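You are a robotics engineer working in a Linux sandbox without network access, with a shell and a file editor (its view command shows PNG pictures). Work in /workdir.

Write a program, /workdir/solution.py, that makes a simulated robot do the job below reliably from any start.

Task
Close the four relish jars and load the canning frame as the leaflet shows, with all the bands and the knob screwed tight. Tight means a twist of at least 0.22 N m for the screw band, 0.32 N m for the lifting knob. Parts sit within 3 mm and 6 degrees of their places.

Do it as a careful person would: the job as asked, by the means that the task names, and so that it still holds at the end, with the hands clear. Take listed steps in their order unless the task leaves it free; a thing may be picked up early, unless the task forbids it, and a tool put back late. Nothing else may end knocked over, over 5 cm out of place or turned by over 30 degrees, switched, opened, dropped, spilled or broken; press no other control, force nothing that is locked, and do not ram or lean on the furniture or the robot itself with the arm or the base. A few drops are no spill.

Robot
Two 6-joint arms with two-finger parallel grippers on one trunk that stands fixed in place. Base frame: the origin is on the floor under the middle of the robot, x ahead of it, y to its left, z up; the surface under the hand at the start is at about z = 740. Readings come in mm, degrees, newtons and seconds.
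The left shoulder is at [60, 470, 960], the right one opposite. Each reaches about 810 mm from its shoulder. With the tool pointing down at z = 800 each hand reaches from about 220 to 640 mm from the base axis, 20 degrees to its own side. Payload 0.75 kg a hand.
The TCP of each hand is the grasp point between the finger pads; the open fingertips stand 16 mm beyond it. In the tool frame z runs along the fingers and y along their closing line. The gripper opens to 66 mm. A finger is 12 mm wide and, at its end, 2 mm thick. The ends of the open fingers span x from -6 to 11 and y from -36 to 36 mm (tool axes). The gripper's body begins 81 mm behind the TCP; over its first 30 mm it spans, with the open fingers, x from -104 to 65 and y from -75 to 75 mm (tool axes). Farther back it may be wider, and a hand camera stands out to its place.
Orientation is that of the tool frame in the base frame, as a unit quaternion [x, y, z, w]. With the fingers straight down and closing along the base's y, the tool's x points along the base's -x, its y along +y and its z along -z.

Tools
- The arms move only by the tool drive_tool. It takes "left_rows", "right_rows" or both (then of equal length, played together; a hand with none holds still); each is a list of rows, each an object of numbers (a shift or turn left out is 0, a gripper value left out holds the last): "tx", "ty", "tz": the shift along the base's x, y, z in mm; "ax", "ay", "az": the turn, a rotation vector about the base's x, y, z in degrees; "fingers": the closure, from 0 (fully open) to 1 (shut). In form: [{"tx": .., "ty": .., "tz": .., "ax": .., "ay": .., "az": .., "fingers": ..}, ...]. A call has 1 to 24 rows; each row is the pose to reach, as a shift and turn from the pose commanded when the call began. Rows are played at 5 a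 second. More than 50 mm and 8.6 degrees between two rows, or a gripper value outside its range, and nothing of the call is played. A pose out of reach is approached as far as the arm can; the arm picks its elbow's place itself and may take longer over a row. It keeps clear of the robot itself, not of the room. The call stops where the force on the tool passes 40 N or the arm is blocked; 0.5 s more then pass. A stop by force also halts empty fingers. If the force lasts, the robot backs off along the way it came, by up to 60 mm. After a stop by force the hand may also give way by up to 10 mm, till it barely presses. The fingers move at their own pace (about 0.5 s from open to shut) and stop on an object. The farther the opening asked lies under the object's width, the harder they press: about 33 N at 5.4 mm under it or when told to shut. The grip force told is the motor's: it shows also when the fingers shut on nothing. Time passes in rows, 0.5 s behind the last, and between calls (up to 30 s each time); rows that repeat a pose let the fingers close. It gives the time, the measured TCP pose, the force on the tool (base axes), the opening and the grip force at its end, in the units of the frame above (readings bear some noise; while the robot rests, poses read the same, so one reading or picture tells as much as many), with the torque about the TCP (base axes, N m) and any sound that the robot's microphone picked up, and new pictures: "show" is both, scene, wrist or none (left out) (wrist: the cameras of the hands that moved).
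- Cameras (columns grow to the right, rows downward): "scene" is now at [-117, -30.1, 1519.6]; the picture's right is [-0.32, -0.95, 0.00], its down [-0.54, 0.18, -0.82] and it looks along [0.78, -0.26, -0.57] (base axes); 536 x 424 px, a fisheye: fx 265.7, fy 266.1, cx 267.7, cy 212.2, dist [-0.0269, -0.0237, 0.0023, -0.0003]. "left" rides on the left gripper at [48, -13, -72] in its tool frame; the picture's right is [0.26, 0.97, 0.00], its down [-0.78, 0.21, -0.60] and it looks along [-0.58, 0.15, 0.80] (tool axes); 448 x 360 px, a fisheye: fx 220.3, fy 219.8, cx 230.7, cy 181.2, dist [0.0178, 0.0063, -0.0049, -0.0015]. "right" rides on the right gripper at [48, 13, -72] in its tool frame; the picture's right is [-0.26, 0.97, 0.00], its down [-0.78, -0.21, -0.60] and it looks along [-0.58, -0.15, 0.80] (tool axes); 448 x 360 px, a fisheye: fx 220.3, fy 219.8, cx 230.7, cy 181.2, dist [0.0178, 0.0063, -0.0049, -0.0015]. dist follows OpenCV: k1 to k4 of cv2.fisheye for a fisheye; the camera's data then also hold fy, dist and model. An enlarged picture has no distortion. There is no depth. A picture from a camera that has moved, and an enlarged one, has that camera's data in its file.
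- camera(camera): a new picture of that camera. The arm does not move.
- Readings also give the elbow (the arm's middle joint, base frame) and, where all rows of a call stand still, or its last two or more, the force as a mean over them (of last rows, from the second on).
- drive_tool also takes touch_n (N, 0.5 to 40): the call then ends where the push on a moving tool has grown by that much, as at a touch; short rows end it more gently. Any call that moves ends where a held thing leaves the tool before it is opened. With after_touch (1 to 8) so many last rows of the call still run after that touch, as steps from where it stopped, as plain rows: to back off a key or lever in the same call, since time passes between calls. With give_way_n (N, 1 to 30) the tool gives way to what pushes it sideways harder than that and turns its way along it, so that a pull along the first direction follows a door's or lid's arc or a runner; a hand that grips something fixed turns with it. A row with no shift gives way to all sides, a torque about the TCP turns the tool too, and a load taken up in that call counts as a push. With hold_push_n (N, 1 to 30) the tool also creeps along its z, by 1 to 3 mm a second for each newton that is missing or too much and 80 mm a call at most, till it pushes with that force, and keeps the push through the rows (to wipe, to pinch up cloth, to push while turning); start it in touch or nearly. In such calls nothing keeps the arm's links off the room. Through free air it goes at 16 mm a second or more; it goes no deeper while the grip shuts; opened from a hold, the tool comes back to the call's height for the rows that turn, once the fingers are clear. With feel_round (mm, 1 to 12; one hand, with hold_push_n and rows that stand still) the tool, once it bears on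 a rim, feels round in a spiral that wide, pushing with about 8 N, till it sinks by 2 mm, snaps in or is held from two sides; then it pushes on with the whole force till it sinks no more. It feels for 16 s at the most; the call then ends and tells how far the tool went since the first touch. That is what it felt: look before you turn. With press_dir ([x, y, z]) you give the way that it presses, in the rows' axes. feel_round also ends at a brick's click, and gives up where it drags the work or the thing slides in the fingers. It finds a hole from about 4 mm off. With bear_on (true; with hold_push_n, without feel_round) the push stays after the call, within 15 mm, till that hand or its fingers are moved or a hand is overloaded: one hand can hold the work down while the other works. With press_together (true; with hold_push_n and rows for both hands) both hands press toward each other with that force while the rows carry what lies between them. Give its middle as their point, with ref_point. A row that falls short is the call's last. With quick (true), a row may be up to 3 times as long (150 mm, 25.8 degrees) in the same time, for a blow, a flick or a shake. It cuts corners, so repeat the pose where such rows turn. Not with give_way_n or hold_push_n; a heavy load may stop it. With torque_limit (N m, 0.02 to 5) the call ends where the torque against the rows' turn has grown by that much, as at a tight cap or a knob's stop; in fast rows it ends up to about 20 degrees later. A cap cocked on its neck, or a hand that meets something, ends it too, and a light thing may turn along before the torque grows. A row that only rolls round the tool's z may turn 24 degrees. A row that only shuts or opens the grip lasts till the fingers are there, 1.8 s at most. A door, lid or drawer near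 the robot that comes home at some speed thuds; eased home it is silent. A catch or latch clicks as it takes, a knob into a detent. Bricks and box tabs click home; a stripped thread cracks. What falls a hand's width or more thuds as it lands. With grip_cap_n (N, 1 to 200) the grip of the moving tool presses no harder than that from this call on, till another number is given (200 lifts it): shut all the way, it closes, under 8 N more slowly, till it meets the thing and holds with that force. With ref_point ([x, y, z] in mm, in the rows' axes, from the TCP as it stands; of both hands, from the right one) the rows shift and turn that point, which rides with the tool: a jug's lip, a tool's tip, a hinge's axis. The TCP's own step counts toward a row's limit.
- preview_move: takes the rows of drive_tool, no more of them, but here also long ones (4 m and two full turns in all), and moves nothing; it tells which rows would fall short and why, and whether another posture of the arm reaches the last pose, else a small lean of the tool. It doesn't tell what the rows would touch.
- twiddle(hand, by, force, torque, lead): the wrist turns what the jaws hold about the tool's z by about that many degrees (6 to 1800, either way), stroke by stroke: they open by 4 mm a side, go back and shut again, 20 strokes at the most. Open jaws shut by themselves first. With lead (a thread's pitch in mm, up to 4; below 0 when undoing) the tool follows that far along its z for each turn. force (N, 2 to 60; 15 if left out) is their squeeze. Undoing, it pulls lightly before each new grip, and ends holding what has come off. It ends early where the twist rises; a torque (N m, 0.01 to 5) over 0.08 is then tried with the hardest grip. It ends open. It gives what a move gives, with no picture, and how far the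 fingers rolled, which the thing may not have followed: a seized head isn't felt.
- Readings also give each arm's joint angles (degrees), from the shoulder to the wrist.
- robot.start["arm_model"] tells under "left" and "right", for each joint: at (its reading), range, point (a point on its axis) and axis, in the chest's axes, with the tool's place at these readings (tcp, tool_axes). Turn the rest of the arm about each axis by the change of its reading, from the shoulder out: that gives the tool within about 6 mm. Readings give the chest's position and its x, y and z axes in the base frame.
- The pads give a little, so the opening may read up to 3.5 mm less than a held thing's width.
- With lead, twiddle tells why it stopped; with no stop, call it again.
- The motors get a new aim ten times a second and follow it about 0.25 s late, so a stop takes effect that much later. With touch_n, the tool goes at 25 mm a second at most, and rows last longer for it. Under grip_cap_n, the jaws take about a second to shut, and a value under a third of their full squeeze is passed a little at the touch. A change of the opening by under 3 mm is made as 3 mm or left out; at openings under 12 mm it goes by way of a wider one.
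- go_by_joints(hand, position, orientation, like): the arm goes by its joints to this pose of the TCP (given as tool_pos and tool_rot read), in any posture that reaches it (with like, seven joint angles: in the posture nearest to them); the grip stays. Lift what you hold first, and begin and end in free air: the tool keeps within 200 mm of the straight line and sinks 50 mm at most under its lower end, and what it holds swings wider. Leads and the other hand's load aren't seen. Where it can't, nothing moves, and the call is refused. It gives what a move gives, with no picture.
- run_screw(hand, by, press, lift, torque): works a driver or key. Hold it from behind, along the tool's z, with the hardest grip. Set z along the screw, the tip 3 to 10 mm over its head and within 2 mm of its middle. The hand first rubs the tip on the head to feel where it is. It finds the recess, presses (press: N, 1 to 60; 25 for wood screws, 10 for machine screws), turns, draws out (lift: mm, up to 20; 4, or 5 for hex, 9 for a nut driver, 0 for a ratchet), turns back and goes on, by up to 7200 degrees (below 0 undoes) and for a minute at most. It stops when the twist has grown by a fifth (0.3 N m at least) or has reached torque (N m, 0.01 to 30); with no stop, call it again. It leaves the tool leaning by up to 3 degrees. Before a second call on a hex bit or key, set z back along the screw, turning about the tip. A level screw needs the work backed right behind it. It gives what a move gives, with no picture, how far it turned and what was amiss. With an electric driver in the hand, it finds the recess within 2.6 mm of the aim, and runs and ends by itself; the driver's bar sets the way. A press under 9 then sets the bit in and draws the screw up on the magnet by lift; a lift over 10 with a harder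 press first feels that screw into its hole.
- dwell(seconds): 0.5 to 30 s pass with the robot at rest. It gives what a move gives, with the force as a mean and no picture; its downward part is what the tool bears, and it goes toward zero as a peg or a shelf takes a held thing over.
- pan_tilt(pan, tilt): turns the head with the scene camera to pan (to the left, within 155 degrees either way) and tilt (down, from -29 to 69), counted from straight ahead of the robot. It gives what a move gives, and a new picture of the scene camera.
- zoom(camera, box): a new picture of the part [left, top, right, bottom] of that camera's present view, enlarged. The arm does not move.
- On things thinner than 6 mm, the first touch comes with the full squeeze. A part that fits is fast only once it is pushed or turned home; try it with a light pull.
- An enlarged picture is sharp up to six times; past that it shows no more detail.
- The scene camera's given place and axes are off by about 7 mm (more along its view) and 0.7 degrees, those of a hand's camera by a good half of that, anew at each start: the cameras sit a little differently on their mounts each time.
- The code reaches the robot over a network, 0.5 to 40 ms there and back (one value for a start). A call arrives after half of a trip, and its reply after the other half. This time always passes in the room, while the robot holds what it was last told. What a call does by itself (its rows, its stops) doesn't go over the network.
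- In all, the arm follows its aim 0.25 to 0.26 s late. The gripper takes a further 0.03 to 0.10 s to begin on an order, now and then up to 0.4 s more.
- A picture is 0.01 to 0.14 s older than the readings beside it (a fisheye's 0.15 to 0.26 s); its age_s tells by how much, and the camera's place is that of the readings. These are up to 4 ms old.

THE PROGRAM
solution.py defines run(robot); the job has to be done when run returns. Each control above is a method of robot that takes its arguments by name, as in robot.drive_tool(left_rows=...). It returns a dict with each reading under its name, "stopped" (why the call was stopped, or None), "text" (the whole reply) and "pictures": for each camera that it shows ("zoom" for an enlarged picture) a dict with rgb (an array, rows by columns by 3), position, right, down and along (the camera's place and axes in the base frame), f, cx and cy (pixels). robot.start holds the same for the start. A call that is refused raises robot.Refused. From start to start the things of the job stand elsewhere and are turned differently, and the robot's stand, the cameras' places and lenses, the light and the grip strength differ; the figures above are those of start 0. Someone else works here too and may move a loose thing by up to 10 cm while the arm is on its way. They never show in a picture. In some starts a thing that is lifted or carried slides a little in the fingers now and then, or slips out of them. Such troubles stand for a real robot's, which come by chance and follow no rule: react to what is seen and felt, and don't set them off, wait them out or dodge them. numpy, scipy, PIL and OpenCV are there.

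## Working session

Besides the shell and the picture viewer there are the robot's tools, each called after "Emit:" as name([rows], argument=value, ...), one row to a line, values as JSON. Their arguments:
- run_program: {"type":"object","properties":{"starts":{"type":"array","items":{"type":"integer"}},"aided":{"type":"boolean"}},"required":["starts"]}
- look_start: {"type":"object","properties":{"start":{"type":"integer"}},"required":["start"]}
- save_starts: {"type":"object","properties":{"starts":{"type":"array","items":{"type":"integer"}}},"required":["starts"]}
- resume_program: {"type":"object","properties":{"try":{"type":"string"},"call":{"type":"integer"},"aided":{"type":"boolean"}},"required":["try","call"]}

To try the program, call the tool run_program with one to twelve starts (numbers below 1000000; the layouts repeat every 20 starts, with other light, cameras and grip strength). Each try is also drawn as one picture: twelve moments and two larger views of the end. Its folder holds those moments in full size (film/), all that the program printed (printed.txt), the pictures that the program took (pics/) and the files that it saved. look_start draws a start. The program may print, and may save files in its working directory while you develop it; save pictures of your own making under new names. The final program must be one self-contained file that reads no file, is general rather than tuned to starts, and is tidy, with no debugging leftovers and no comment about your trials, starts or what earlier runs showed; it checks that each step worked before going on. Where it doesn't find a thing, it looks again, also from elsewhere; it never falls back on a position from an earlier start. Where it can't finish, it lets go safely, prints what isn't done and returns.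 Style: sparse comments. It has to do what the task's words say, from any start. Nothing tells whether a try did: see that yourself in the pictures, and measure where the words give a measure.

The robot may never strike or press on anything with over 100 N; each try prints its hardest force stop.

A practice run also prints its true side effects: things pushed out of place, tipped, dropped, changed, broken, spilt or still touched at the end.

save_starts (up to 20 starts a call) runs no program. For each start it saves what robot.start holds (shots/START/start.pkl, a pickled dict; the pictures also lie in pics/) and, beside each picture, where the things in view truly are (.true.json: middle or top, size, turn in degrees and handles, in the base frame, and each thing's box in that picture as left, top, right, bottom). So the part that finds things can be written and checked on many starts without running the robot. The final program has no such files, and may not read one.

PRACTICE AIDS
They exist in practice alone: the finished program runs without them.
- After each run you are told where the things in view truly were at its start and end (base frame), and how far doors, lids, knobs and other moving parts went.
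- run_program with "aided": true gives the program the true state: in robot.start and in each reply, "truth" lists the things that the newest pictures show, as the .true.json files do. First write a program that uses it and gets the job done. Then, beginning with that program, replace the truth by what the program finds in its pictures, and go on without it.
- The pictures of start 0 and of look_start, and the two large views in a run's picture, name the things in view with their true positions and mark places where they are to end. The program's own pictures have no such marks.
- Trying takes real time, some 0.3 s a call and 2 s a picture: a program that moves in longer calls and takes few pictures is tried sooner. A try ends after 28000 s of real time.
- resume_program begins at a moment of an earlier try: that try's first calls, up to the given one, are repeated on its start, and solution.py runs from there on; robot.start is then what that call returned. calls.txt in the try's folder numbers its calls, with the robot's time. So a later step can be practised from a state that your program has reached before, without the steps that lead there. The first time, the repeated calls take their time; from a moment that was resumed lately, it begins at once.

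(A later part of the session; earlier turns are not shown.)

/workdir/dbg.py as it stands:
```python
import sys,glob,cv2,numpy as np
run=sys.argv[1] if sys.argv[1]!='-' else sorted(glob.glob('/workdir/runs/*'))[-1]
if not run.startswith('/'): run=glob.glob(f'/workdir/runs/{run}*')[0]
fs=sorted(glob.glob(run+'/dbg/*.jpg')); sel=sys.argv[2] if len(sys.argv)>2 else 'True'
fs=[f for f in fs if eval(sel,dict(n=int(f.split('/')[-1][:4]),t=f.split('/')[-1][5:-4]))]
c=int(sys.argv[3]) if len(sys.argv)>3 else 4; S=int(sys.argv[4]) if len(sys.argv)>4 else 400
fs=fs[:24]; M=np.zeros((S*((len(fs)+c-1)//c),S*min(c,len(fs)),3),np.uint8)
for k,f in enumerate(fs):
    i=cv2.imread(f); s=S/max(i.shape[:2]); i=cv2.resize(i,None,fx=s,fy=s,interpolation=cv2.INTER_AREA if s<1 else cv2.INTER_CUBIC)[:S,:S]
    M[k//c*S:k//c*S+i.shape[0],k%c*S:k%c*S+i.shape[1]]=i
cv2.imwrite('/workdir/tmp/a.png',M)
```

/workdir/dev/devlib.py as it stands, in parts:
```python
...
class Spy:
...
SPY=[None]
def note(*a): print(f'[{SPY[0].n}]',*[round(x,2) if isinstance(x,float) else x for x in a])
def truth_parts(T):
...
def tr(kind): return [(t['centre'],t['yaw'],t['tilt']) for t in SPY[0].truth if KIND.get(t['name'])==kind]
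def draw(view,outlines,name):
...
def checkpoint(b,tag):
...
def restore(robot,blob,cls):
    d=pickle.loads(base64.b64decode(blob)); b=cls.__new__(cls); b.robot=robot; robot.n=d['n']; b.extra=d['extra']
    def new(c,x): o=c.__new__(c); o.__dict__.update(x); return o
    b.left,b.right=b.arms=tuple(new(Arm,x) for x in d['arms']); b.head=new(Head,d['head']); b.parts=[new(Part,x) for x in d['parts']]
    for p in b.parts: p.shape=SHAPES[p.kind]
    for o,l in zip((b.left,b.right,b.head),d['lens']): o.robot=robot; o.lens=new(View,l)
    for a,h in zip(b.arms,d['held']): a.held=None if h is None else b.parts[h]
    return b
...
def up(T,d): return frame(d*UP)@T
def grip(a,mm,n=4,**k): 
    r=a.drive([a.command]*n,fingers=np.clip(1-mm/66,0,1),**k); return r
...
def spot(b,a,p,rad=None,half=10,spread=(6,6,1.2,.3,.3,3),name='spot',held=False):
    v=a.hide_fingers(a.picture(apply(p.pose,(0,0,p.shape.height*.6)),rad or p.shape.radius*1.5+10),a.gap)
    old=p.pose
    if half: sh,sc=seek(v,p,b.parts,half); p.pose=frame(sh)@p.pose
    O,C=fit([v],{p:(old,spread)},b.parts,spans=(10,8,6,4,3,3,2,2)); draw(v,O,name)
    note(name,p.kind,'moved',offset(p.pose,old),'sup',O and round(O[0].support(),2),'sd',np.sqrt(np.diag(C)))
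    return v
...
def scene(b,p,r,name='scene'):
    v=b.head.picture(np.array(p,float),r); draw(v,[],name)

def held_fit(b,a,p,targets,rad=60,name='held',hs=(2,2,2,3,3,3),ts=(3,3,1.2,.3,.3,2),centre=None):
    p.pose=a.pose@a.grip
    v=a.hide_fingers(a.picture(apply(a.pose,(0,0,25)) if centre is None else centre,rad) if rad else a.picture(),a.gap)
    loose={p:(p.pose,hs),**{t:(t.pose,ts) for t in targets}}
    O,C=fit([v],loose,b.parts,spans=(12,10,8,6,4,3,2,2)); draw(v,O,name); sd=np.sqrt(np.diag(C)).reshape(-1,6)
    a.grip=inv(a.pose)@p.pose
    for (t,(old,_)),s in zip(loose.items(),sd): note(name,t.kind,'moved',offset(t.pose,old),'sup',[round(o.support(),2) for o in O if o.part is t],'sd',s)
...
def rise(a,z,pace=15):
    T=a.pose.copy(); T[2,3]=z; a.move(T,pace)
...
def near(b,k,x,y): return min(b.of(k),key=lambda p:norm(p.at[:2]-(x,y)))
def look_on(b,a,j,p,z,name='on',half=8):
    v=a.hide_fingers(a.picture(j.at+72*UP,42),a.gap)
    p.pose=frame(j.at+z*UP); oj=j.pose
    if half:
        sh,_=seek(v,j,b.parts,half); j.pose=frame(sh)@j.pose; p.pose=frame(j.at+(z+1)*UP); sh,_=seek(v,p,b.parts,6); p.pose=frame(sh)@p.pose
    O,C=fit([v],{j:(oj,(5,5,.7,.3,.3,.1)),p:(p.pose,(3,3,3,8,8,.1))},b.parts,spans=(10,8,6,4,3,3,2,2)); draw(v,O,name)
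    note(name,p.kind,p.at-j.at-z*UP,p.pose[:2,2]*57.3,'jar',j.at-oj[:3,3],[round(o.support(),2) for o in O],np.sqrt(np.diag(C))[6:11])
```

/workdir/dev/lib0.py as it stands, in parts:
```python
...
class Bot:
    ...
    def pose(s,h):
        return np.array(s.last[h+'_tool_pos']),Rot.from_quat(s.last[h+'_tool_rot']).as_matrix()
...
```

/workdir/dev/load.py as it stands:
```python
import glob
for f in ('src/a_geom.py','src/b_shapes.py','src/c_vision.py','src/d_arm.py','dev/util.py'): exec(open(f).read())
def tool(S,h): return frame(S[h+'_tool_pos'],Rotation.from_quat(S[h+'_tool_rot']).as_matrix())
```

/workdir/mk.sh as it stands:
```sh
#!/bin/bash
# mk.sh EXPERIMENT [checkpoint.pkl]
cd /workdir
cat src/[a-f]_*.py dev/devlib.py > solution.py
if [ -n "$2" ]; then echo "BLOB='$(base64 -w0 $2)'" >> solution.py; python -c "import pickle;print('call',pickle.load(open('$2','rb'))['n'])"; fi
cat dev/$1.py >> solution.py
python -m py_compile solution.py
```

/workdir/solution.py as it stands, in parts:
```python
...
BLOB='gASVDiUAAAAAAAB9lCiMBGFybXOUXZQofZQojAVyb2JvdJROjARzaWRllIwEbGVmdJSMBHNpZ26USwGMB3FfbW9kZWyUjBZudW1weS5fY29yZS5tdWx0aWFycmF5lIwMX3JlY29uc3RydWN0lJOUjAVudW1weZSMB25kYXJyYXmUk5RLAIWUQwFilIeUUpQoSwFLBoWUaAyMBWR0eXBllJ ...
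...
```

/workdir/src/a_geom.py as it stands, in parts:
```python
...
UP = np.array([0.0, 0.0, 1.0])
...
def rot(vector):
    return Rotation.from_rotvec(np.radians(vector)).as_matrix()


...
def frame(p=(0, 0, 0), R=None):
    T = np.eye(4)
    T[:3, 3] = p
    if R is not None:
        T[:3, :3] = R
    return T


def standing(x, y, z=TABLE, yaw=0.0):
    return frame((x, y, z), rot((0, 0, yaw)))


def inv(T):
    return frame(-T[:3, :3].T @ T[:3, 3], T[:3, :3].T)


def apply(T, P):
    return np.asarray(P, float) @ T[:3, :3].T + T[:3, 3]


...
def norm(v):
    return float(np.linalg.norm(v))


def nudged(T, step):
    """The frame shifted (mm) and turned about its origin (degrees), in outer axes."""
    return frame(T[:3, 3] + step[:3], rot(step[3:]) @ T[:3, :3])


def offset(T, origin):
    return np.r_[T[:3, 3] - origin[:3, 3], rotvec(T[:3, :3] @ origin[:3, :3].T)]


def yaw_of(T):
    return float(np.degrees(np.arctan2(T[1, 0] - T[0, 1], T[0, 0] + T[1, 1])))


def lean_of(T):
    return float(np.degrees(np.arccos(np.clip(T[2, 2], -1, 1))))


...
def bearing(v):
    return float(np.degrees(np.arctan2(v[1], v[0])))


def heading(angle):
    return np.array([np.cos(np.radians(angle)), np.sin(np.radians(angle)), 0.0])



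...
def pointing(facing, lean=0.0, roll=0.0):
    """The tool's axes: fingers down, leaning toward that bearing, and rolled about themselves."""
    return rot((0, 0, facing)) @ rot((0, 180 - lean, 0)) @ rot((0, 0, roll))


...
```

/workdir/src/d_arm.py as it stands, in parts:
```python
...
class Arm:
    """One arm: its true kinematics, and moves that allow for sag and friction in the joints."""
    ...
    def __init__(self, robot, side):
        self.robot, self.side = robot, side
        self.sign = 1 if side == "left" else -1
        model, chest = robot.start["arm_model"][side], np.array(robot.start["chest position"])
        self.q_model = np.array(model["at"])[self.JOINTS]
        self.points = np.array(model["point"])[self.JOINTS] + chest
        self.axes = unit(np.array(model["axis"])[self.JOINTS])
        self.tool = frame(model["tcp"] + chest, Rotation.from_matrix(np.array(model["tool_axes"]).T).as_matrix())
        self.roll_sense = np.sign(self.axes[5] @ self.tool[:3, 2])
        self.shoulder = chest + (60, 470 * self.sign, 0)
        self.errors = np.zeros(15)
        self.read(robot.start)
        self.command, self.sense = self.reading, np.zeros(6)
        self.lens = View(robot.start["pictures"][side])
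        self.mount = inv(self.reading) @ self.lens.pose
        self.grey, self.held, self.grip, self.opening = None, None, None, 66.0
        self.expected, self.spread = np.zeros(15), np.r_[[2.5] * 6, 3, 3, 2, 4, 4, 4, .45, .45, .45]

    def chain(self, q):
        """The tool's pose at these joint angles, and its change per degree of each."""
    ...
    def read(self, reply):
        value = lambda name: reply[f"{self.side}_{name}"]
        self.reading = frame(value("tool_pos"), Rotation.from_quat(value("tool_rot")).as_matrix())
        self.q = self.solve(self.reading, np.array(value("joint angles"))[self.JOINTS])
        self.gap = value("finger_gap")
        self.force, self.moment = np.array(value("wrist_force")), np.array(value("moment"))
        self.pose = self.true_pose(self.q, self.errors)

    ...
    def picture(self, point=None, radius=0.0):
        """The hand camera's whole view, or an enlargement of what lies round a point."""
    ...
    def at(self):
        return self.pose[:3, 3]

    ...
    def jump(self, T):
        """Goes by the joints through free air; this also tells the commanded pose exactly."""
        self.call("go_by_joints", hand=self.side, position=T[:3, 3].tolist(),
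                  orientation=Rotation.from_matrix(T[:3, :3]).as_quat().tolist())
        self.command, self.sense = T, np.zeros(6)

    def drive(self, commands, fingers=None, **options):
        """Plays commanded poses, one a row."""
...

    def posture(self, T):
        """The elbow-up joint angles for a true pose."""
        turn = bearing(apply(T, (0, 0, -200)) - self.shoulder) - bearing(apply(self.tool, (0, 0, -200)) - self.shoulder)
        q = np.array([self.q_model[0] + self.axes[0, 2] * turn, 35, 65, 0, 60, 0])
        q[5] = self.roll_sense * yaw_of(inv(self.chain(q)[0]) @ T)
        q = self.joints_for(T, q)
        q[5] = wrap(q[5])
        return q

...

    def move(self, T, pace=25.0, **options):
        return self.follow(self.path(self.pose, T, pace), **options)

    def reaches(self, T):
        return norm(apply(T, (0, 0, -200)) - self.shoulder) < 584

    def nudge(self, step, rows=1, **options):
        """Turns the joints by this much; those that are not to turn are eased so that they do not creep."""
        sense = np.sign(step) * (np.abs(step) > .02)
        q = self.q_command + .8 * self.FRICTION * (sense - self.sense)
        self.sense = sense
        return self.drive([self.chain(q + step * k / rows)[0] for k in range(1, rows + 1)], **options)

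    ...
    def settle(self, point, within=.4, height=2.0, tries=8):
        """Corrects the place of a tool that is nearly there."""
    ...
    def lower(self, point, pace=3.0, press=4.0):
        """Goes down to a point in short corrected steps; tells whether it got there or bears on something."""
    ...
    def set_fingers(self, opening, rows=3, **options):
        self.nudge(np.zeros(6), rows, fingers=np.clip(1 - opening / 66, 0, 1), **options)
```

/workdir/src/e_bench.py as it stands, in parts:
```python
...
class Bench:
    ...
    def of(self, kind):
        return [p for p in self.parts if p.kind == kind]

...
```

View /workdir/tmp/a.png

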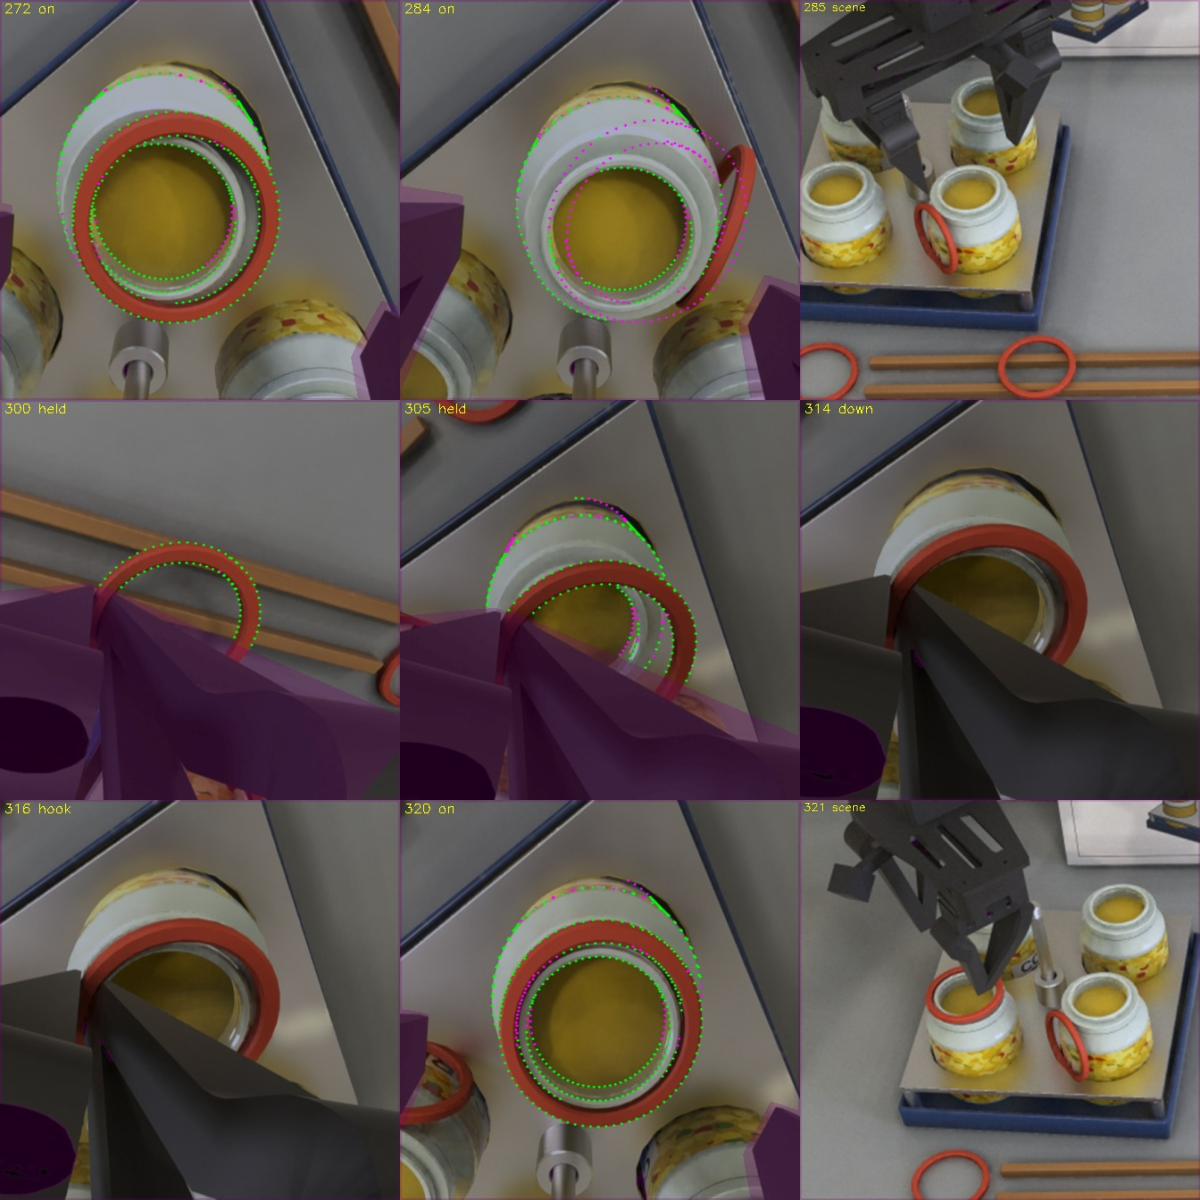

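```bash
cd /workdir
cat >> dev/devlib.py <<'E'
GR={'lid':(10,13,58),'band':(12,10,65),'knob':(16,12,50),'cross':(11,10,40)}
def grab(b,a,p,f,lean,**k):
    h,d,op=GR[p.kind]; R=pointing(f,lean)
    G=lambda: frame(p.at+h*UP-R@(3,0,d),R)
    rise(a,max(a.at[2],930),25); T=G(); T[2,3]=930; a.move(T,35,fingers=1-op/66); a.move(up(G(),65),25); spot(b,a,p,half=14)
    a.move(up(G(),24),10); spot(b,a,p,half=0,spread=(2,2,1.2,.3,.3,2)); p.pose[2,3]=740; a.settle(up(G(),24)[:3,3],.8,5); a.lower(G()[:3,3]); note('at grasp',offset(a.pose,G()))
    a.grip=inv(a.pose)@p.pose; a.held=p; a.set_fingers(0,4,**k); a.grip[1,3]=0; note('gap',a.gap,b.robot.last[a.side+'_finger_force'])
    a.move(up(a.pose,30),10); held_fit(b,a,p,[],45,centre=apply(a.pose,a.grip[:3,3])); note(a.grip[:3,3],lean_of(p.pose)); a.fl=(f,lean)
def put(b,a,xy,f):
    p=a.held; G=lambda z: standing(*xy,740+z,yaw_of(a.pose@a.grip)+f-bearing(-(a.pose[:3,0])))@inv(a.grip)
    G0=G(0); rise(a,900,25); a.move(up(G0,130),30); a.move(up(G0,14),20); ok=a.lower(up(G0,-.5)[:3,3],3,2.5); note('put',ok,offset(a.pose,G0),a.force)
    p.pose=a.pose@a.grip; p.pose=standing(*p.at[:2]); a.set_fingers(GR[p.kind][2]); a.held=None; a.move(up(a.pose,60),15); spot(b,a,p,half=0); rise(a,930,25)
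E
cat > dev/e16.py <<'E'
def run(robot):
    robot=SPY[0]=Spy(robot); b=restore(robot,BLOB,Bench); a=b.left
    base=b.of('base')[0]; j=near(b,'jar',514,218); r=near(b,'ring',514,218); f=bearing(base.at-j.at)
    G=lambda z,f: frame(j.at+z*UP-pointing(f)@(3,0,16),pointing(f))
    draw(a.picture(j.at+73*UP,27),[],'close'); scene(b,j.at+70*UP,35)
    for df in (0,):
        a.move(G(90,f+df),10,fingers=1-42/66); a.settle(G(90,f+df)[:3,3],.5,5); ok=a.lower(G(72,f+df)[:3,3],2,2); note(ok,offset(a.pose,G(75.4,f+df)),a.force)
        a.move(G(100,f+df),10); a.set_fingers(66); look_on(b,a,j,r,71.4,half=0); scene(b,j.at+70*UP,35); note(tr('ring')[1])
    rise(a,950); a.move(frame((400,400,950),pointing(-10)),35)
    c=b.right; c.jump(frame((420,-380,1020),pointing(14)))
    lid=near(b,'lid',487,-256); band=near(b,'band',400,-172)
    grab(b,c,lid,27,18); put(b,c,(505,5),47); grab(b,c,band,41,18); put(b,c,(505,-70),42)
    c.move(frame((420,-380,1020),pointing(14)),35)
    grab(b,a,lid,-46,20); put(b,a,(420,330),-20); grab(b,a,band,-50,38); put(b,a,(440,420),-8)
    checkpoint(b,'ferried')
E
./mk.sh e16 runs/029_start2/ck_rings.pkl
```

```text
call 321
```

Emit:
resume_program(try="029_start2", call=321, aided=true)

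```text
start 2: the program crashed; ended at 404 s after 35 calls; force stops 0; side effects: jar lid is still touched; picture: runs/030_start2/film.png
truly, at the start (base frame, mm): canning frame base middle [556.0, -20.0, 799.0], turned -95.0 degrees; jar spacer plate middle [578.0, 177.0, 765.0], turned -83.0 degrees; corn relish jar middle [726.0, 340.0, 778.0], turned 140.0 degrees; sealing ring middle [430.0, 224.0, 742.0], turned -100.0 degrees; jar lid middle [406.0, -493.0, 746.0], turned -99.0 degrees; corn relish jar middle [494.0, 443.0, 778.0], turned 149.0 degrees; sealing ring middle [425.0, 87.0, 750.0], turned -90.0 degrees; jar lid middle [526.0, -505.0, 746.0], turned 17.0 degrees; corn relish jar middle [603.0, 322.0, 778.0], turned -8.0 degrees; sealing ring middle [425.0, 9.0, 750.0], turned -90.0 degrees; jar lid middle [439.0, -377.0, 746.0], turned 67.0 degrees; corn relish jar middle [417.0, 334.0, 778.0], turned -170.0 degrees; sealing ring middle [423.0, -65.0, 750.0], turned -84.0 degrees; jar lid middle [490.0, -254.0, 746.0], turned 4.0 degrees; hold-down cross middle [630.0, -230.0, 749.0], turned -90.0 degrees; screw band middle [403.0, -171.0, 749.0], turned -19.0 degrees
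truly, at the end (base frame, mm): canning frame base middle [552.0, 169.0, 799.0], turned -95.0 degrees; jar spacer plate middle [552.0, 169.0, 771.0], turned -94.0 degrees; corn relish jar middle [590.0, 125.0, 784.0], turned 98.0 degrees; sealing ring middle [430.0, 224.0, 742.0], turned -100.0 degrees; jar lid middle [406.0, -493.0, 746.0], turned -99.0 degrees; corn relish jar middle [510.0, 130.0, 784.0], turned -173.0 degrees; sealing ring middle [513.0, 212.0, 820.0], turned -141.0 degrees; jar lid middle [526.0, -505.0, 746.0], turned 17.0 degrees; corn relish jar middle [598.0, 209.0, 784.0], turned -15.0 degrees; sealing ring middle [492.0, 151.0, 796.0], turned -13.0 degrees; jar lid middle [439.0, -377.0, 746.0], turned 67.0 degrees; corn relish jar middle [513.0, 212.0, 784.0], turned 161.0 degrees; sealing ring middle [423.0, -65.0, 750.0], turned -84.0 degrees; jar lid middle [489.0, -254.0, 884.0], turned 5.0 degrees; hold-down cross middle [630.0, -230.0, 749.0], turned -90.0 degrees; screw band middle [403.0, -171.0, 749.0], turned -19.0 degrees
[333] False [-0.27 -0.07  2.55  0.11  0.12  0.2 ] [0.3 0.7 7.8]
[336] on ring [ 0.19 -0.41  0.6 ] [ 1.21 -0.38] jar [ 0.22 -0.16  0.1 ] [0.76, 0.88] [0.06 0.04 0.18 0.5  0.44]
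[337] ([513.0, 212.0, 820.0], -141.0, 0)
[344] spot lid moved [ 0.63 -0.68  1.41  0.01 -0.23  0.01] sup 1.0 sd [0.13 0.07 0.23 0.26 0.26 3.  ]
[346] spot lid moved [-0.06 -0.43 -0.02  0.03 -0.29  0.  ] sup 1.0 sd [0.14 0.07 0.18 0.24 0.25 2.  ]
[352] at grasp [-0.03 -0.03 -0.18 -0.33  0.29 -0.3 ]
[353] gap 45.4 33.4
[355] held lid moved [ 0.62  0.46  1.36  0.21 -1.23 -0.  ] sup [1.0] sd [0.27 0.12 0.26 0.35 0.35 3.  ]
[355] [ 4.7   0.12 21.34] 1.76
Traceback (most recent call last):
  File "solution.py", line 1027, in run
    grab(b,c,lid,27,18); put(b,c,(505,5),47); grab(b,c,band,41,18); put(b,c,(505,-70),42)
                         ~~~^^^^^^^^^^^^^^^^
  File "solution.py", line 1013, in put
    G0=G(0); rise(a,900,25); a.move(up(G0,130),30); a.move(up(G0,14),20); ok=a.lower(up(G0,-.5)[:3,3],3,2.5); note('put',ok,offset(a.pose,G0),a.force)
                             ~~~~~~^^^^^^^^^^^^^^^
  File "solution.py", line 672, in move
    return self.follow(self.path(self.pose, T, pace), **options)
                       ~~~~~~~~~^^^^^^^^^^^^^^^^^^^^
  File "solution.py", line 664, in path
    rolls = [self.roll_sense * self.posture(T)[5] for T in (start, end)]
                               ~~~~~~~~~~~~^^^
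  File "solution.py", line 658, in posture
    q = self.joints_for(T, q)
  File "solution.py", line 602, in joints_for
    return self.solve(frame(-self.errors[6:9]) @ T, near + self.errors[:6]) - self.errors[:6]
           ~~~~~~~~~~^^^^^^^^^^^^^^^^^^^^^^^^^^^^^^^^^^^^^^^^^^^^^^^^^^^^^^
  File "solution.py", line 550, in solve
    raise Trouble("a pose is out of reach")
<run_path>.Trouble: a pose is out of reach
```

```bash
cd /workdir; python dbg.py - "t not in ('spot','frame')" 4 330
```

```text
(no output)
```

View /workdir/tmp/a.png

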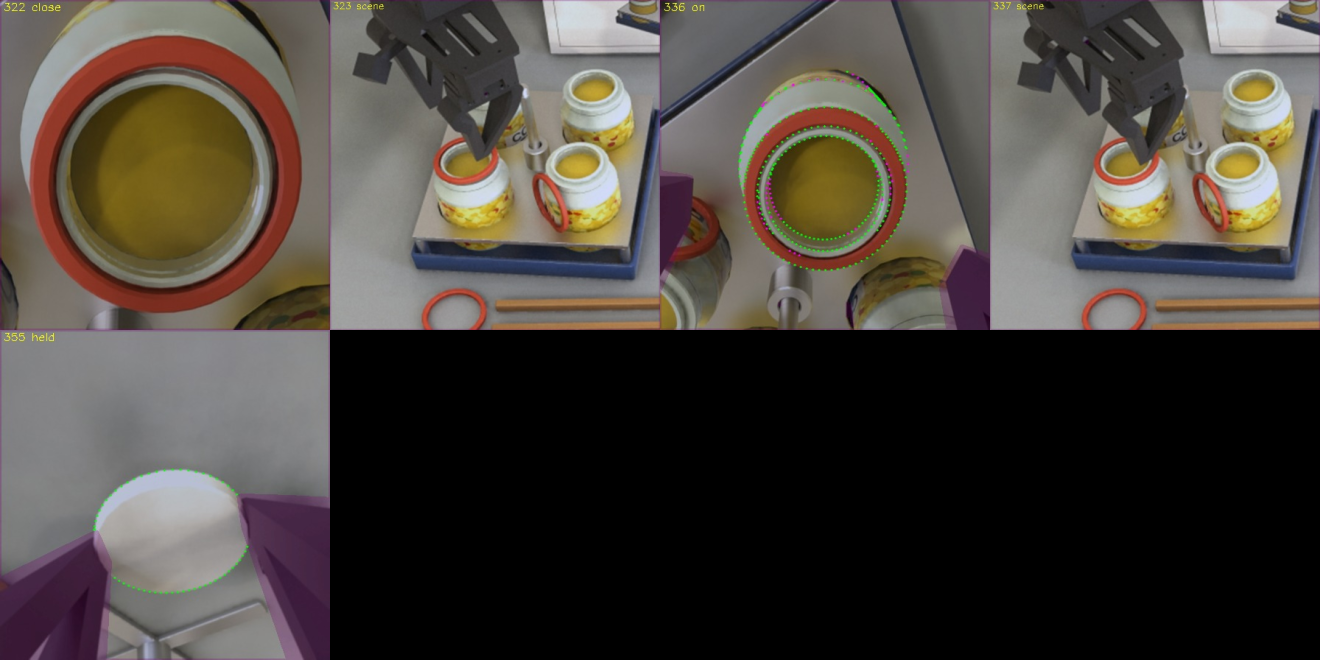

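```bash
cd /workdir
sed -i 's/grab(b,c,lid,27,18)/grab(b,c,lid,27,27)/; s/grab(b,c,band,41,18)/grab(b,c,band,41,18)/; s/grab(b,a,lid,-46,20)/grab(b,a,lid,-46,25)/; s/grab(b,a,band,-50,38)/grab(b,a,band,-50,42)/; s/(505,-70),42/(495,-50),44/' dev/e16.py; sed -i 's/a.move(up(G0,130),30)/a.move(up(G0,135),30)/' dev/devlib.py; sed -i 's/grab(b,c,band,41,18)/grab(b,c,band,41,20)/' dev/e16.py
./mk.sh e16 runs/029_start2/ck_rings.pkl
```

```text
call 321
```

Emit:
resume_program(try="029_start2", call=321, aided=true)

```text
start 2: the program crashed; ended at 504 s after 126 calls; force stops 0; side effects: jar band is still touched; picture: runs/031_start2/film.png
truly, at the start (base frame, mm): canning frame base middle [556.0, -20.0, 799.0], turned -95.0 degrees; jar spacer plate middle [578.0, 177.0, 765.0], turned -83.0 degrees; corn relish jar middle [726.0, 340.0, 778.0], turned 140.0 degrees; sealing ring middle [430.0, 224.0, 742.0], turned -100.0 degrees; jar lid middle [406.0, -493.0, 746.0], turned -99.0 degrees; corn relish jar middle [494.0, 443.0, 778.0], turned 149.0 degrees; sealing ring middle [425.0, 87.0, 750.0], turned -90.0 degrees; jar lid middle [526.0, -505.0, 746.0], turned 17.0 degrees; corn relish jar middle [603.0, 322.0, 778.0], turned -8.0 degrees; sealing ring middle [425.0, 9.0, 750.0], turned -90.0 degrees; jar lid middle [439.0, -377.0, 746.0], turned 67.0 degrees; corn relish jar middle [417.0, 334.0, 778.0], turned -170.0 degrees; sealing ring middle [423.0, -65.0, 750.0], turned -84.0 degrees; jar lid middle [490.0, -254.0, 746.0], turned 4.0 degrees; hold-down cross middle [630.0, -230.0, 749.0], turned -90.0 degrees; screw band middle [403.0, -171.0, 749.0], turned -19.0 degrees
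truly, at the end (base frame, mm): canning frame base middle [552.0, 169.0, 799.0], turned -95.0 degrees; jar spacer plate middle [552.0, 169.0, 771.0], turned -94.0 degrees; corn relish jar middle [590.0, 125.0, 784.0], turned 98.0 degrees; sealing ring middle [430.0, 224.0, 742.0], turned -100.0 degrees; jar lid middle [406.0, -493.0, 746.0], turned -99.0 degrees; corn relish jar middle [510.0, 130.0, 784.0], turned -173.0 degrees; sealing ring middle [513.0, 212.0, 820.0], turned -141.0 degrees; jar lid middle [526.0, -505.0, 746.0], turned 17.0 degrees; corn relish jar middle [598.0, 209.0, 784.0], turned -15.0 degrees; sealing ring middle [492.0, 151.0, 796.0], turned -13.0 degrees; jar lid middle [439.0, -377.0, 746.0], turned 67.0 degrees; corn relish jar middle [513.0, 211.0, 784.0], turned 161.0 degrees; sealing ring middle [423.0, -65.0, 750.0], turned -84.0 degrees; jar lid middle [419.0, 326.0, 746.0], turned 49.0 degrees; hold-down cross middle [630.0, -230.0, 749.0], turned -90.0 degrees; screw band middle [435.0, 417.0, 887.0], turned 26.0 degrees
 0.22 0.21 3.  ]
[404] spot lid moved [ 1.51  6.01 -2.69 -0.08 -0.04 -0.05] sup 1.0 sd [0.11 0.08 0.21 0.26 0.26 3.  ]
[406] spot lid moved [ 0.63 -0.21  0.97 -0.23 -0.24 -0.08] sup 1.0 sd [0.13 0.1  0.17 0.24 0.23 2.  ]
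[412] at grasp [ 0.91 -0.42 -0.69 -0.42 -0.57  0.02]
[413] gap 45.4 33.3
[415] held lid moved [ 0.77  0.34 -0.44 -0.66 -0.72  0.  ] sup [0.93] sd [0.22 0.18 0.23 0.36 0.3  3.  ]
[415] [ 7.97  0.79 21.46] 1.15
[427] put True [ 1.54 -1.1  -0.15  0.07 -0.1  -0.33] [-1.6 -0.8  8.5]
[430] spot lid moved [-1.34 -0.27  1.31 -0.06 -0.18 -0.01] sup 1.0 sd [0.13 0.06 0.2  0.26 0.26 3.  ]
[435] spot band moved [ 2.52  5.26 -2.26  0.04  0.01  0.01] sup 0.79 sd [0.16 0.12 0.19 0.2  0.19 3.  ]
[437] spot band moved [ 1.01 -1.07 -0.33 -0.24 -0.16 -0.07] sup 0.89 sd [0.11 0.11 0.11 0.2  0.19 2.  ]
[442] at grasp [ 0.18  0.48 -0.51 -0.21 -0.3   0.12]
[443] gap 51.8 33.0
[445] held band moved [ 0.3   1.2  -1.11  1.01  1.16  0.01] sup [1.0] sd [0.15 0.13 0.22 0.35 0.52 3.  ]
[445] [11.91  1.01 18.97] 0.87
Traceback (most recent call last):
  File "solution.py", line 1029, in run
    grab(b,a,lid,-46,25); put(b,a,(420,330),-20); grab(b,a,band,-50,42); put(b,a,(440,420),-8)
                                                                         ~~~^^^^^^^^^^^^^^^^^^
  File "solution.py", line 1013, in put
    G0=G(0); rise(a,900,25); a.move(up(G0,135),30); a.move(up(G0,14),20); ok=a.lower(up(G0,-.5)[:3,3],3,2.5); note('put',ok,offset(a.pose,G0),a.force)
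                                                    ~~~~~~^^^^^^^^^^^^^^
  File "solution.py", line 672, in move
    return self.follow(self.path(self.pose, T, pace), **options)
                       ~~~~~~~~~^^^^^^^^^^^^^^^^^^^^
  File "solution.py", line 664, in path
    rolls = [self.roll_sense * self.posture(T)[5] for T in (start, end)]
                               ~~~~~~~~~~~~^^^
  File "solution.py", line 658, in posture
    q = self.joints_for(T, q)
  File "solution.py", line 602, in joints_for
    return self.solve(frame(-self.errors[6:9]) @ T, near + self.errors[:6]) - self.errors[:6]
           ~~~~~~~~~~^^^^^^^^^^^^^^^^^^^^^^^^^^^^^^^^^^^^^^^^^^^^^^^^^^^^^^
  File "solution.py", line 550, in solve
    raise Trouble("a pose is out of reach")
<run_path>.Trouble: a pose is out of reach
```

```bash
cd /workdir; python - <<'E'
s=open('src/d_arm.py').read()
i=s.index('    def posture(self, T):'); j=s.index('    def move(self')
s=s[:i]+'''    def angles(self, T):
        """The elbow-up posture for a pose: bearing, upper arm, elbow and the three wrist angles; and the stretch."""
        wrist = apply(T, (0, 0, -200)) - self.shoulder
        stretch, rise = norm(wrist), np.arctan2(norm(wrist[:2]), wrist[2])
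        upper, fore = (np.arccos(np.clip((stretch ** 2 + a * a - b * b) / (2 * stretch * a), -1, 1))
                       for a, b in ((305.8, 300), (300, 305.8)))
        M = pointing(bearing(wrist), 180 - np.degrees(rise + fore)).T @ T[:3, :3]
        swing = np.arctan2(M[1, 2], M[0, 2])
        spin = np.arctan2(M[2, 1], -M[2, 0])
        bent = np.degrees([rise - upper, upper + fore, swing, np.arccos(np.clip(M[2, 2], -1, 1)), spin])
        return np.r_[bearing(wrist), bent], stretch

    def reaches(self, T):
        (_, _, _, swing, pitch, spin), stretch = self.angles(T)
        return 230 < stretch < 584 and abs(swing) < 75 and 14 < pitch < 115 and abs(spin) < 166

    def path(self, start, end, pace):
        """A straight line on which the wrist rolls the way its joint allows."""
        rolls = [self.angles(T)[0][5] for T in (start, end)]
        a, b = (T @ frame(R=rot((0, 0, -roll))) for T, roll in zip((start, end), rolls))
        way = offset(b, a)
        n = int(max(1, np.ceil(norm(way[:3]) / pace), np.ceil(np.hypot(norm(way[3:]), rolls[1] - rolls[0]) / 7.5)))
        return [nudged(a, way * t) @ frame(R=rot((0, 0, rolls[0] + t * (rolls[1] - rolls[0]))))
                for t in np.arange(1, n + 1) / n]

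'''+s[j:]
i=s.index('    def reaches(self, T):\n        return norm'); j=s.index('    def nudge(')
s=s[:i]+s[j:]
s=s.replace("        self.roll_sense = np.sign(self.axes[5] @ self.tool[:3, 2])\n","")
open('src/d_arm.py','w').write(s)
s=open('dev/devlib.py').read()
s+='''
def run(robot):
    robot=SPY[0]=Spy(robot); b=restore(robot,BLOB,Bench)
    try: go(robot,b,b.left)
    finally: checkpoint(b,'end')
'''
open('dev/devlib.py','w').write(s)
s=open('dev/e16.py').read()
s=s.replace("def run(robot):\n    robot=SPY[0]=Spy(robot); b=restore(robot,BLOB,Bench); a=b.left\n","def go(robot,b,a):\n").replace("put(b,a,(440,420),-8)","put(b,a,(500,400),50)")
open('dev/e16.py','w').write(s)
E
python - <<'E'
import os; os.chdir('/workdir')
exec(open('dev/load.py').read())
d=pickle.load(open('runs/021_start2/ck_jars.pkl','rb'))
for k in (0,1):
    a=Arm.__new__(Arm); a.__dict__.update(d['arms'][k])
    for q in ([20,30,60,0,60,0],[20,40,40,30,50,-100],[-10,20,80,-30,90,160]):
        print(q,a.angles(a.chain(np.array(q,float))[0]))
S=pickle.load(open('shots/0/start.pkl','rb')); print(S['arm_model']['left']['range'],S['arm_model']['right']['range'])
E
sed -i 's/def note(\*a): print/QUIET=set()\ndef note(*a):\n    if a[0] not in QUIET if isinstance(a[0],str) else True: print/' dev/devlib.py; sed -i "s/^def go(robot,b,a):/def go(robot,b,a):\n    QUIET.update(['spot','held','at grasp','on'])/" dev/e16.py
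./mk.sh e16 runs/029_start2/ck_rings.pkl
```

```text
[20, 30, 60, 0, 60, 0] (array([-20.  ,  41.16,  48.83,   0.  ,  59.96,  -0.05]), 551.6357983466762)
[20, 40, 40, 30, 50, -100] (array([-19.97,  51.17,  28.83, -30.09,  50.01, 100.04]), 586.7245083582122)
[-10, 20, 80, -30, 90, 160] (array([   9.98,   31.26,   68.67,   30.02,   90.11, -160.03]), 500.24087185365215)
[20, 30, 60, 0, 60, 0] (array([20.  , 41.2 , 48.78,  0.  , 59.97,  0.05]), 551.7303399612092)
[20, 40, 40, 30, 50, -100] (array([  19.98,   51.21,   28.77,   30.07,   50.03, -100.01]), 586.8108940657985)
[-10, 20, 80, -30, 90, 160] (array([ -9.98,  31.26,  68.69, -30.01,  90.09, 160.04]), 500.1817726154175)
[[-175.0, 175.0], [-104.0, 70.0], [0.0, 0.0], [2.0, 178.0], [-175.0, 175.0], [-105.0, 126.0], [-175.0, 175.0]] [[-175.0, 175.0], [-104.0, 70.0], [0.0, 0.0], [2.0, 178.0], [-175.0, 175.0], [-105.0, 126.0], [-175.0, 175.0]]
call 321
```

Emit:
resume_program(try="029_start2", call=321)

```text
start 2: the program crashed; ended at 378 s after 11 calls; force stops 0; side effects: none; picture: runs/032_start2/film.png
truly, at the start (base frame, mm): canning frame base middle [556.0, -20.0, 799.0], turned -95.0 degrees; jar spacer plate middle [578.0, 177.0, 765.0], turned -83.0 degrees; corn relish jar middle [726.0, 340.0, 778.0], turned 140.0 degrees; sealing ring middle [430.0, 224.0, 742.0], turned -100.0 degrees; jar lid middle [406.0, -493.0, 746.0], turned -99.0 degrees; corn relish jar middle [494.0, 443.0, 778.0], turned 149.0 degrees; sealing ring middle [425.0, 87.0, 750.0], turned -90.0 degrees; jar lid middle [526.0, -505.0, 746.0], turned 17.0 degrees; corn relish jar middle [603.0, 322.0, 778.0], turned -8.0 degrees; sealing ring middle [425.0, 9.0, 750.0], turned -90.0 degrees; jar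 lid middle [439.0, -377.0, 746.0], turned 67.0 degrees; corn relish jar middle [417.0, 334.0, 778.0], turned -170.0 degrees; sealing ring middle [423.0, -65.0, 750.0], turned -84.0 degrees; jar lid middle [490.0, -254.0, 746.0], turned 4.0 degrees; hold-down cross middle [630.0, -230.0, 749.0], turned -90.0 degrees; screw band middle [403.0, -171.0, 749.0], turned -19.0 degrees
truly, at the end (base frame, mm): canning frame base middle [552.0, 169.0, 799.0], turned -95.0 degrees; jar spacer plate middle [552.0, 169.0, 771.0], turned -94.0 degrees; corn relish jar middle [590.0, 125.0, 784.0], turned 98.0 degrees; sealing ring middle [430.0, 224.0, 742.0], turned -100.0 degrees; jar lid middle [406.0, -493.0, 746.0], turned -99.0 degrees; corn relish jar middle [510.0, 130.0, 784.0], turned -173.0 degrees; sealing ring middle [513.0, 212.0, 820.0], turned -141.0 degrees; jar lid middle [526.0, -505.0, 746.0], turned 17.0 degrees; corn relish jar middle [598.0, 209.0, 784.0], turned -15.0 degrees; sealing ring middle [492.0, 151.0, 796.0], turned -13.0 degrees; jar lid middle [439.0, -377.0, 746.0], turned 67.0 degrees; corn relish jar middle [513.0, 211.0, 784.0], turned 161.0 degrees; jar lid middle [490.0, -254.0, 746.0], turned 4.0 degrees; hold-down cross middle [630.0, -230.0, 749.0], turned -90.0 degrees; screw band middle [403.0, -171.0, 749.0], turned -19.0 degrees; screw band middle [583.0, -341.0, 749.0], turned -93.0 degrees
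[328] False [ 0.34  0.04  2.65  0.02 -0.09  0.05] [-3.3  3.2  8.1]
[332] checkpoint end
Traceback (most recent call last):
  File "solution.py", line 1023, in run
    try: go(robot,b,b.left)
         ~~^^^^^^^^^^^^^^^^
  File "solution.py", line 1033, in go
    a.move(G(100,f+df),10); a.set_fingers(66); look_on(b,a,j,r,71.4,half=0); scene(b,j.at+70*UP,35); note(tr('ring')[1])
                                                                                                          ~~^^^^^^^^
  File "solution.py", line 881, in tr
    def tr(kind): return [(t['centre'],t['yaw'],t['tilt']) for t in SPY[0].truth if KIND.get(t['name'])==kind]
                                                                    ^^^^^^^^^^^^
TypeError: 'NoneType' object is not iterable
```

```bash
cd /workdir; sed -i 's/for t in SPY\[0\].truth if KIND.get/for t in SPY[0].truth or [] if KIND.get/' dev/devlib.py; cat >> dev/e16.py <<'E'
    grab(b,a,lid,-20,0); rise(a,910); QUIET.clear()
    def goal(z,dx=0):
        T=frame(R=pointing(f)); return frame(j.at+z*UP+dx*heading(f)-(T@a.grip)[:3,3])@T
    a.move(goal(150),30); a.move(goal(110),15); held_fit(b,a,lid,[j],50,centre=j.at+80*UP); a.move(goal(88),10); held_fit(b,a,lid,[j],45,centre=j.at+80*UP); note(lean_of(lid.pose))
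    checkpoint(b,'lid')
    for dx in (2.5,-2.5,1.5,-1.5,0):
        a.move(goal(92,dx),10); a.move(goal(80,dx),6); a.settle(goal(80,dx)[:3,3],.35,3); ok=a.lower(goal(68,dx)[:3,3],2,2.5); note(dx,ok,offset(a.pose,goal(68))[:3]@rot((0,0,f)),a.force)
    draw(a.picture(j.at+75*UP,45),[],'down'); a.set_fingers(58); a.held=None; a.move(up(a.pose,30),10); look_on(b,a,j,lid,68,half=0); scene(b,j.at+70*UP,35); note([t for t in tr('lid') if t[0][1]>0])
E
./mk.sh e16 runs/029_start2/ck_rings.pkl
```

```text
call 321
```

Emit:
resume_program(try="029_start2", call=321, aided=true)

```text
start 2: the program ran to its end; ended at 574 s after 206 calls; force stops 0; side effects: none; picture: runs/033_start2/film.png
truly, at the start (base frame, mm): canning frame base middle [556.0, -20.0, 799.0], turned -95.0 degrees; jar spacer plate middle [578.0, 177.0, 765.0], turned -83.0 degrees; corn relish jar middle [726.0, 340.0, 778.0], turned 140.0 degrees; sealing ring middle [430.0, 224.0, 742.0], turned -100.0 degrees; jar lid middle [406.0, -493.0, 746.0], turned -99.0 degrees; corn relish jar middle [494.0, 443.0, 778.0], turned 149.0 degrees; sealing ring middle [425.0, 87.0, 750.0], turned -90.0 degrees; jar lid middle [526.0, -505.0, 746.0], turned 17.0 degrees; corn relish jar middle [603.0, 322.0, 778.0], turned -8.0 degrees; sealing ring middle [425.0, 9.0, 750.0], turned -90.0 degrees; jar lid middle [439.0, -377.0, 746.0], turned 67.0 degrees; corn relish jar middle [417.0, 334.0, 778.0], turned -170.0 degrees; sealing ring middle [423.0, -65.0, 750.0], turned -84.0 degrees; jar lid middle [490.0, -254.0, 746.0], turned 4.0 degrees; hold-down cross middle [630.0, -230.0, 749.0], turned -90.0 degrees; screw band middle [403.0, -171.0, 749.0], turned -19.0 degrees
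truly, at the end (base frame, mm): canning frame base middle [552.0, 169.0, 799.0], turned -95.0 degrees; jar spacer plate middle [552.0, 169.0, 771.0], turned -94.0 degrees; corn relish jar middle [590.0, 125.0, 784.0], turned 98.0 degrees; sealing ring middle [430.0, 224.0, 742.0], turned -100.0 degrees; jar lid middle [406.0, -493.0, 746.0], turned -99.0 degrees; corn relish jar middle [510.0, 130.0, 784.0], turned -173.0 degrees; sealing ring middle [516.0, 214.0, 820.0], turned -141.0 degrees; jar lid middle [526.0, -505.0, 746.0], turned 17.0 degrees; corn relish jar middle [597.0, 208.0, 784.0], turned -15.0 degrees; sealing ring middle [492.0, 151.0, 796.0], turned -15.0 degrees; jar lid middle [439.0, -377.0, 746.0], turned 67.0 degrees; corn relish jar middle [515.0, 214.0, 784.0], turned 160.0 degrees; sealing ring middle [423.0, -65.0, 750.0], turned -84.0 degrees; jar lid middle [516.0, 214.0, 822.0], turned 22.0 degrees; hold-down cross middle [630.0, -230.0, 749.0], turned -90.0 degrees; screw band middle [498.0, 396.0, 749.0], turned 83.0 degrees
[328] False [ 1.05 -0.14  2.65 -0.07 -0.31 -0.31] [ 0.   1.6 15.6]
[332] ([513.0, 212.0, 820.0], -140.0, 0)
[348] gap 45.4 32.8
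[350] [ 6.41  0.08 19.8 ] 2.24
[358] put False [ 1.54  0.39  1.06  0.04 -0.32 -0.29] [-3.9 -5.   5.3]
[377] gap 52.1 33.0
[379] [ 5.01 -0.03 21.65] 1.14
[389] put False [ 0.78  1.01  0.27  0.02 -0.37 -0.39] [-1.3 -2.2  4. ]
[409] gap 45.4 32.9
[411] [ 3.13  0.57 20.25] 1.95
[423] put False [ 1.04 -0.58 -0.01  0.2  -0.08 -0.42] [-1.5 -0.5  9.4]
[438] gap 51.8 32.8
[440] [10.39  0.88 19.33] 0.94
[448] put False [ 1.13  0.61  1.75  0.89 -0.49  0.4 ] [-5.4  1.4 10.6]
[452] checkpoint ferried
[466] gap 45.4 33.3
[468] [ 1.98  0.68 20.44] 0.8
[472] held lid moved [ 0.08 -0.12 -0.38 -0.69 -0.02 -0.04] sup [0.88] sd [0.13 0.11 0.23 0.66 0.56 2.99]
[472] held jar moved [ 0.16 -0.07 -0.63  0.03 -0.17 -0.08] sup [0.83] sd [0.23 0.14 0.51 0.15 0.22 2.  ]
[474] held lid moved [-0.2   0.18 -0.11  0.17 -0.34  0.04] sup [0.91] sd [0.15 0.13 0.26 0.73 0.57 3.  ]
[474] held jar moved [ 0.06  0.22  0.71  0.09  0.02 -0.03] sup [0.84] sd [0.27 0.18 0.52 0.2  0.28 2.  ]
[474] 1.68
[474] checkpoint lid
[481] 2.5 False [2.18 0.32 4.3 ] [-4.9  4.8  7.7]
[492] -2.5 False [-2.01  0.08  4.41] [ 1.4 -2.3  9.3]
[501] 1.5 False [1.32 0.55 4.5 ] [-2.2  2.7  8.1]
[515] -1.5 False [-0.33  0.19  4.2 ] [-0.3  0.3 10.9]
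[522] 0 False [0.37 0.22 4.41] [-4.   2.   8.9]
[526] on lid [3.1  0.51 2.59] [-0.73  0.94] jar [-0.18  1.35  0.03] [0.35, 0.88] [0.15 0.12 0.26 0.78 0.76]
[527] [([516.0, 214.0, 822.0], 22.0, 0)]
[527] checkpoint end
```

```bash
cd /workdir; ls runs/033*/dbg | tail -7; python dbg.py - "t not in ('spot','frame') and n>440" 4 330
```

```text
0458_spot.jpg
0468_held.jpg
0472_held.jpg
0474_held.jpg
0523_down.jpg
0526_on.jpg
0527_scene.jpg
```

View /workdir/tmp/a.png

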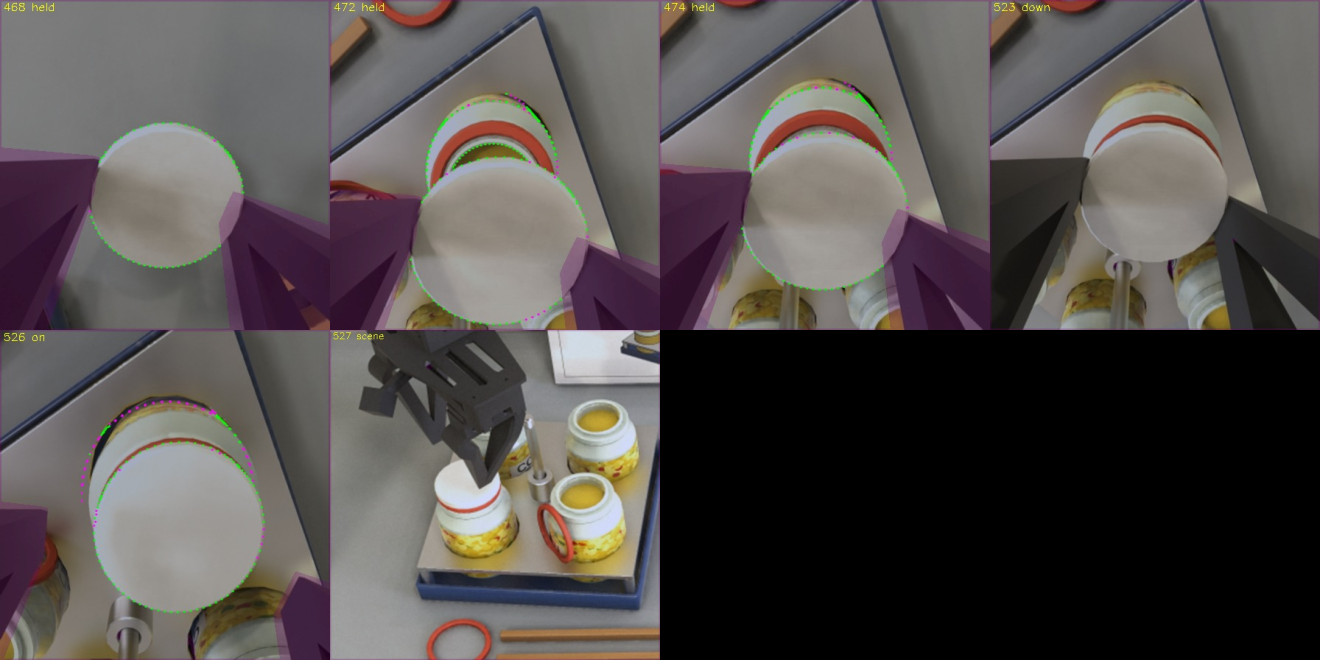

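```bash
cd /workdir
cat > dev/e17.py <<'E'
def go(robot,b,a):
    QUIET.update(['spot','at grasp'])
    base=b.of('base')[0]; j=near(b,'jar',514,218); r=near(b,'ring',514,218); f=bearing(base.at-j.at); lid=near(b,'lid',514,218); band=b.of('band')[0]
    j.pose=standing(*lid.at[:2],746); r.pose=up(j.pose,72); lid.pose=up(j.pose,70)
    grab(b,a,band,-10,0); rise(a,920)
    def goal(z,dx=0):
        T=frame(R=pointing(f)); return frame(j.at+z*UP+dx*heading(f)-(T@a.grip)[:3,3])@T
    def see(z):
        a.move(goal(z),12); held_fit(b,a,band,[j,lid],50,centre=j.at+85*UP); j.pose=frame(lid.at-70*UP); r.pose=up(j.pose,72)
    a.move(goal(160),30); see(125); see(95); note(lean_of(band.pose))
    checkpoint(b,'band')
    for dx in (2.5,-2.5,0):
        a.move(goal(100,dx),10); a.move(goal(87,dx),6); a.settle(goal(87,dx)[:3,3],.35,3); ok=a.lower(goal(60,dx)[:3,3],2,2.5); note(dx,ok,offset(a.pose,goal(0))[:3]@rot((0,0,f)),a.force)
        draw(a.picture(j.at+75*UP,45),[],'down')
    checkpoint(b,'on')
    mine=lambda k:[t for t in tr(k) if norm(t[0][:2]-j.at[:2])<15]
    scene(b,j.at+70*UP,35); note(mine('jar'),mine('band'))
    for k,t in enumerate((-20,20,20,20,20)):
        a.drive([a.command@frame(R=rot((0,0,t)))]); note(t,offset(a.pose,goal(0))[[0,1,2,5]],a.force,a.moment); draw(a.picture(j.at+75*UP,45),[],'turn'); note(mine('jar'),mine('band'))
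E
./mk.sh e17 runs/033_start2/ck_end.pkl
```

```text
call 527
```

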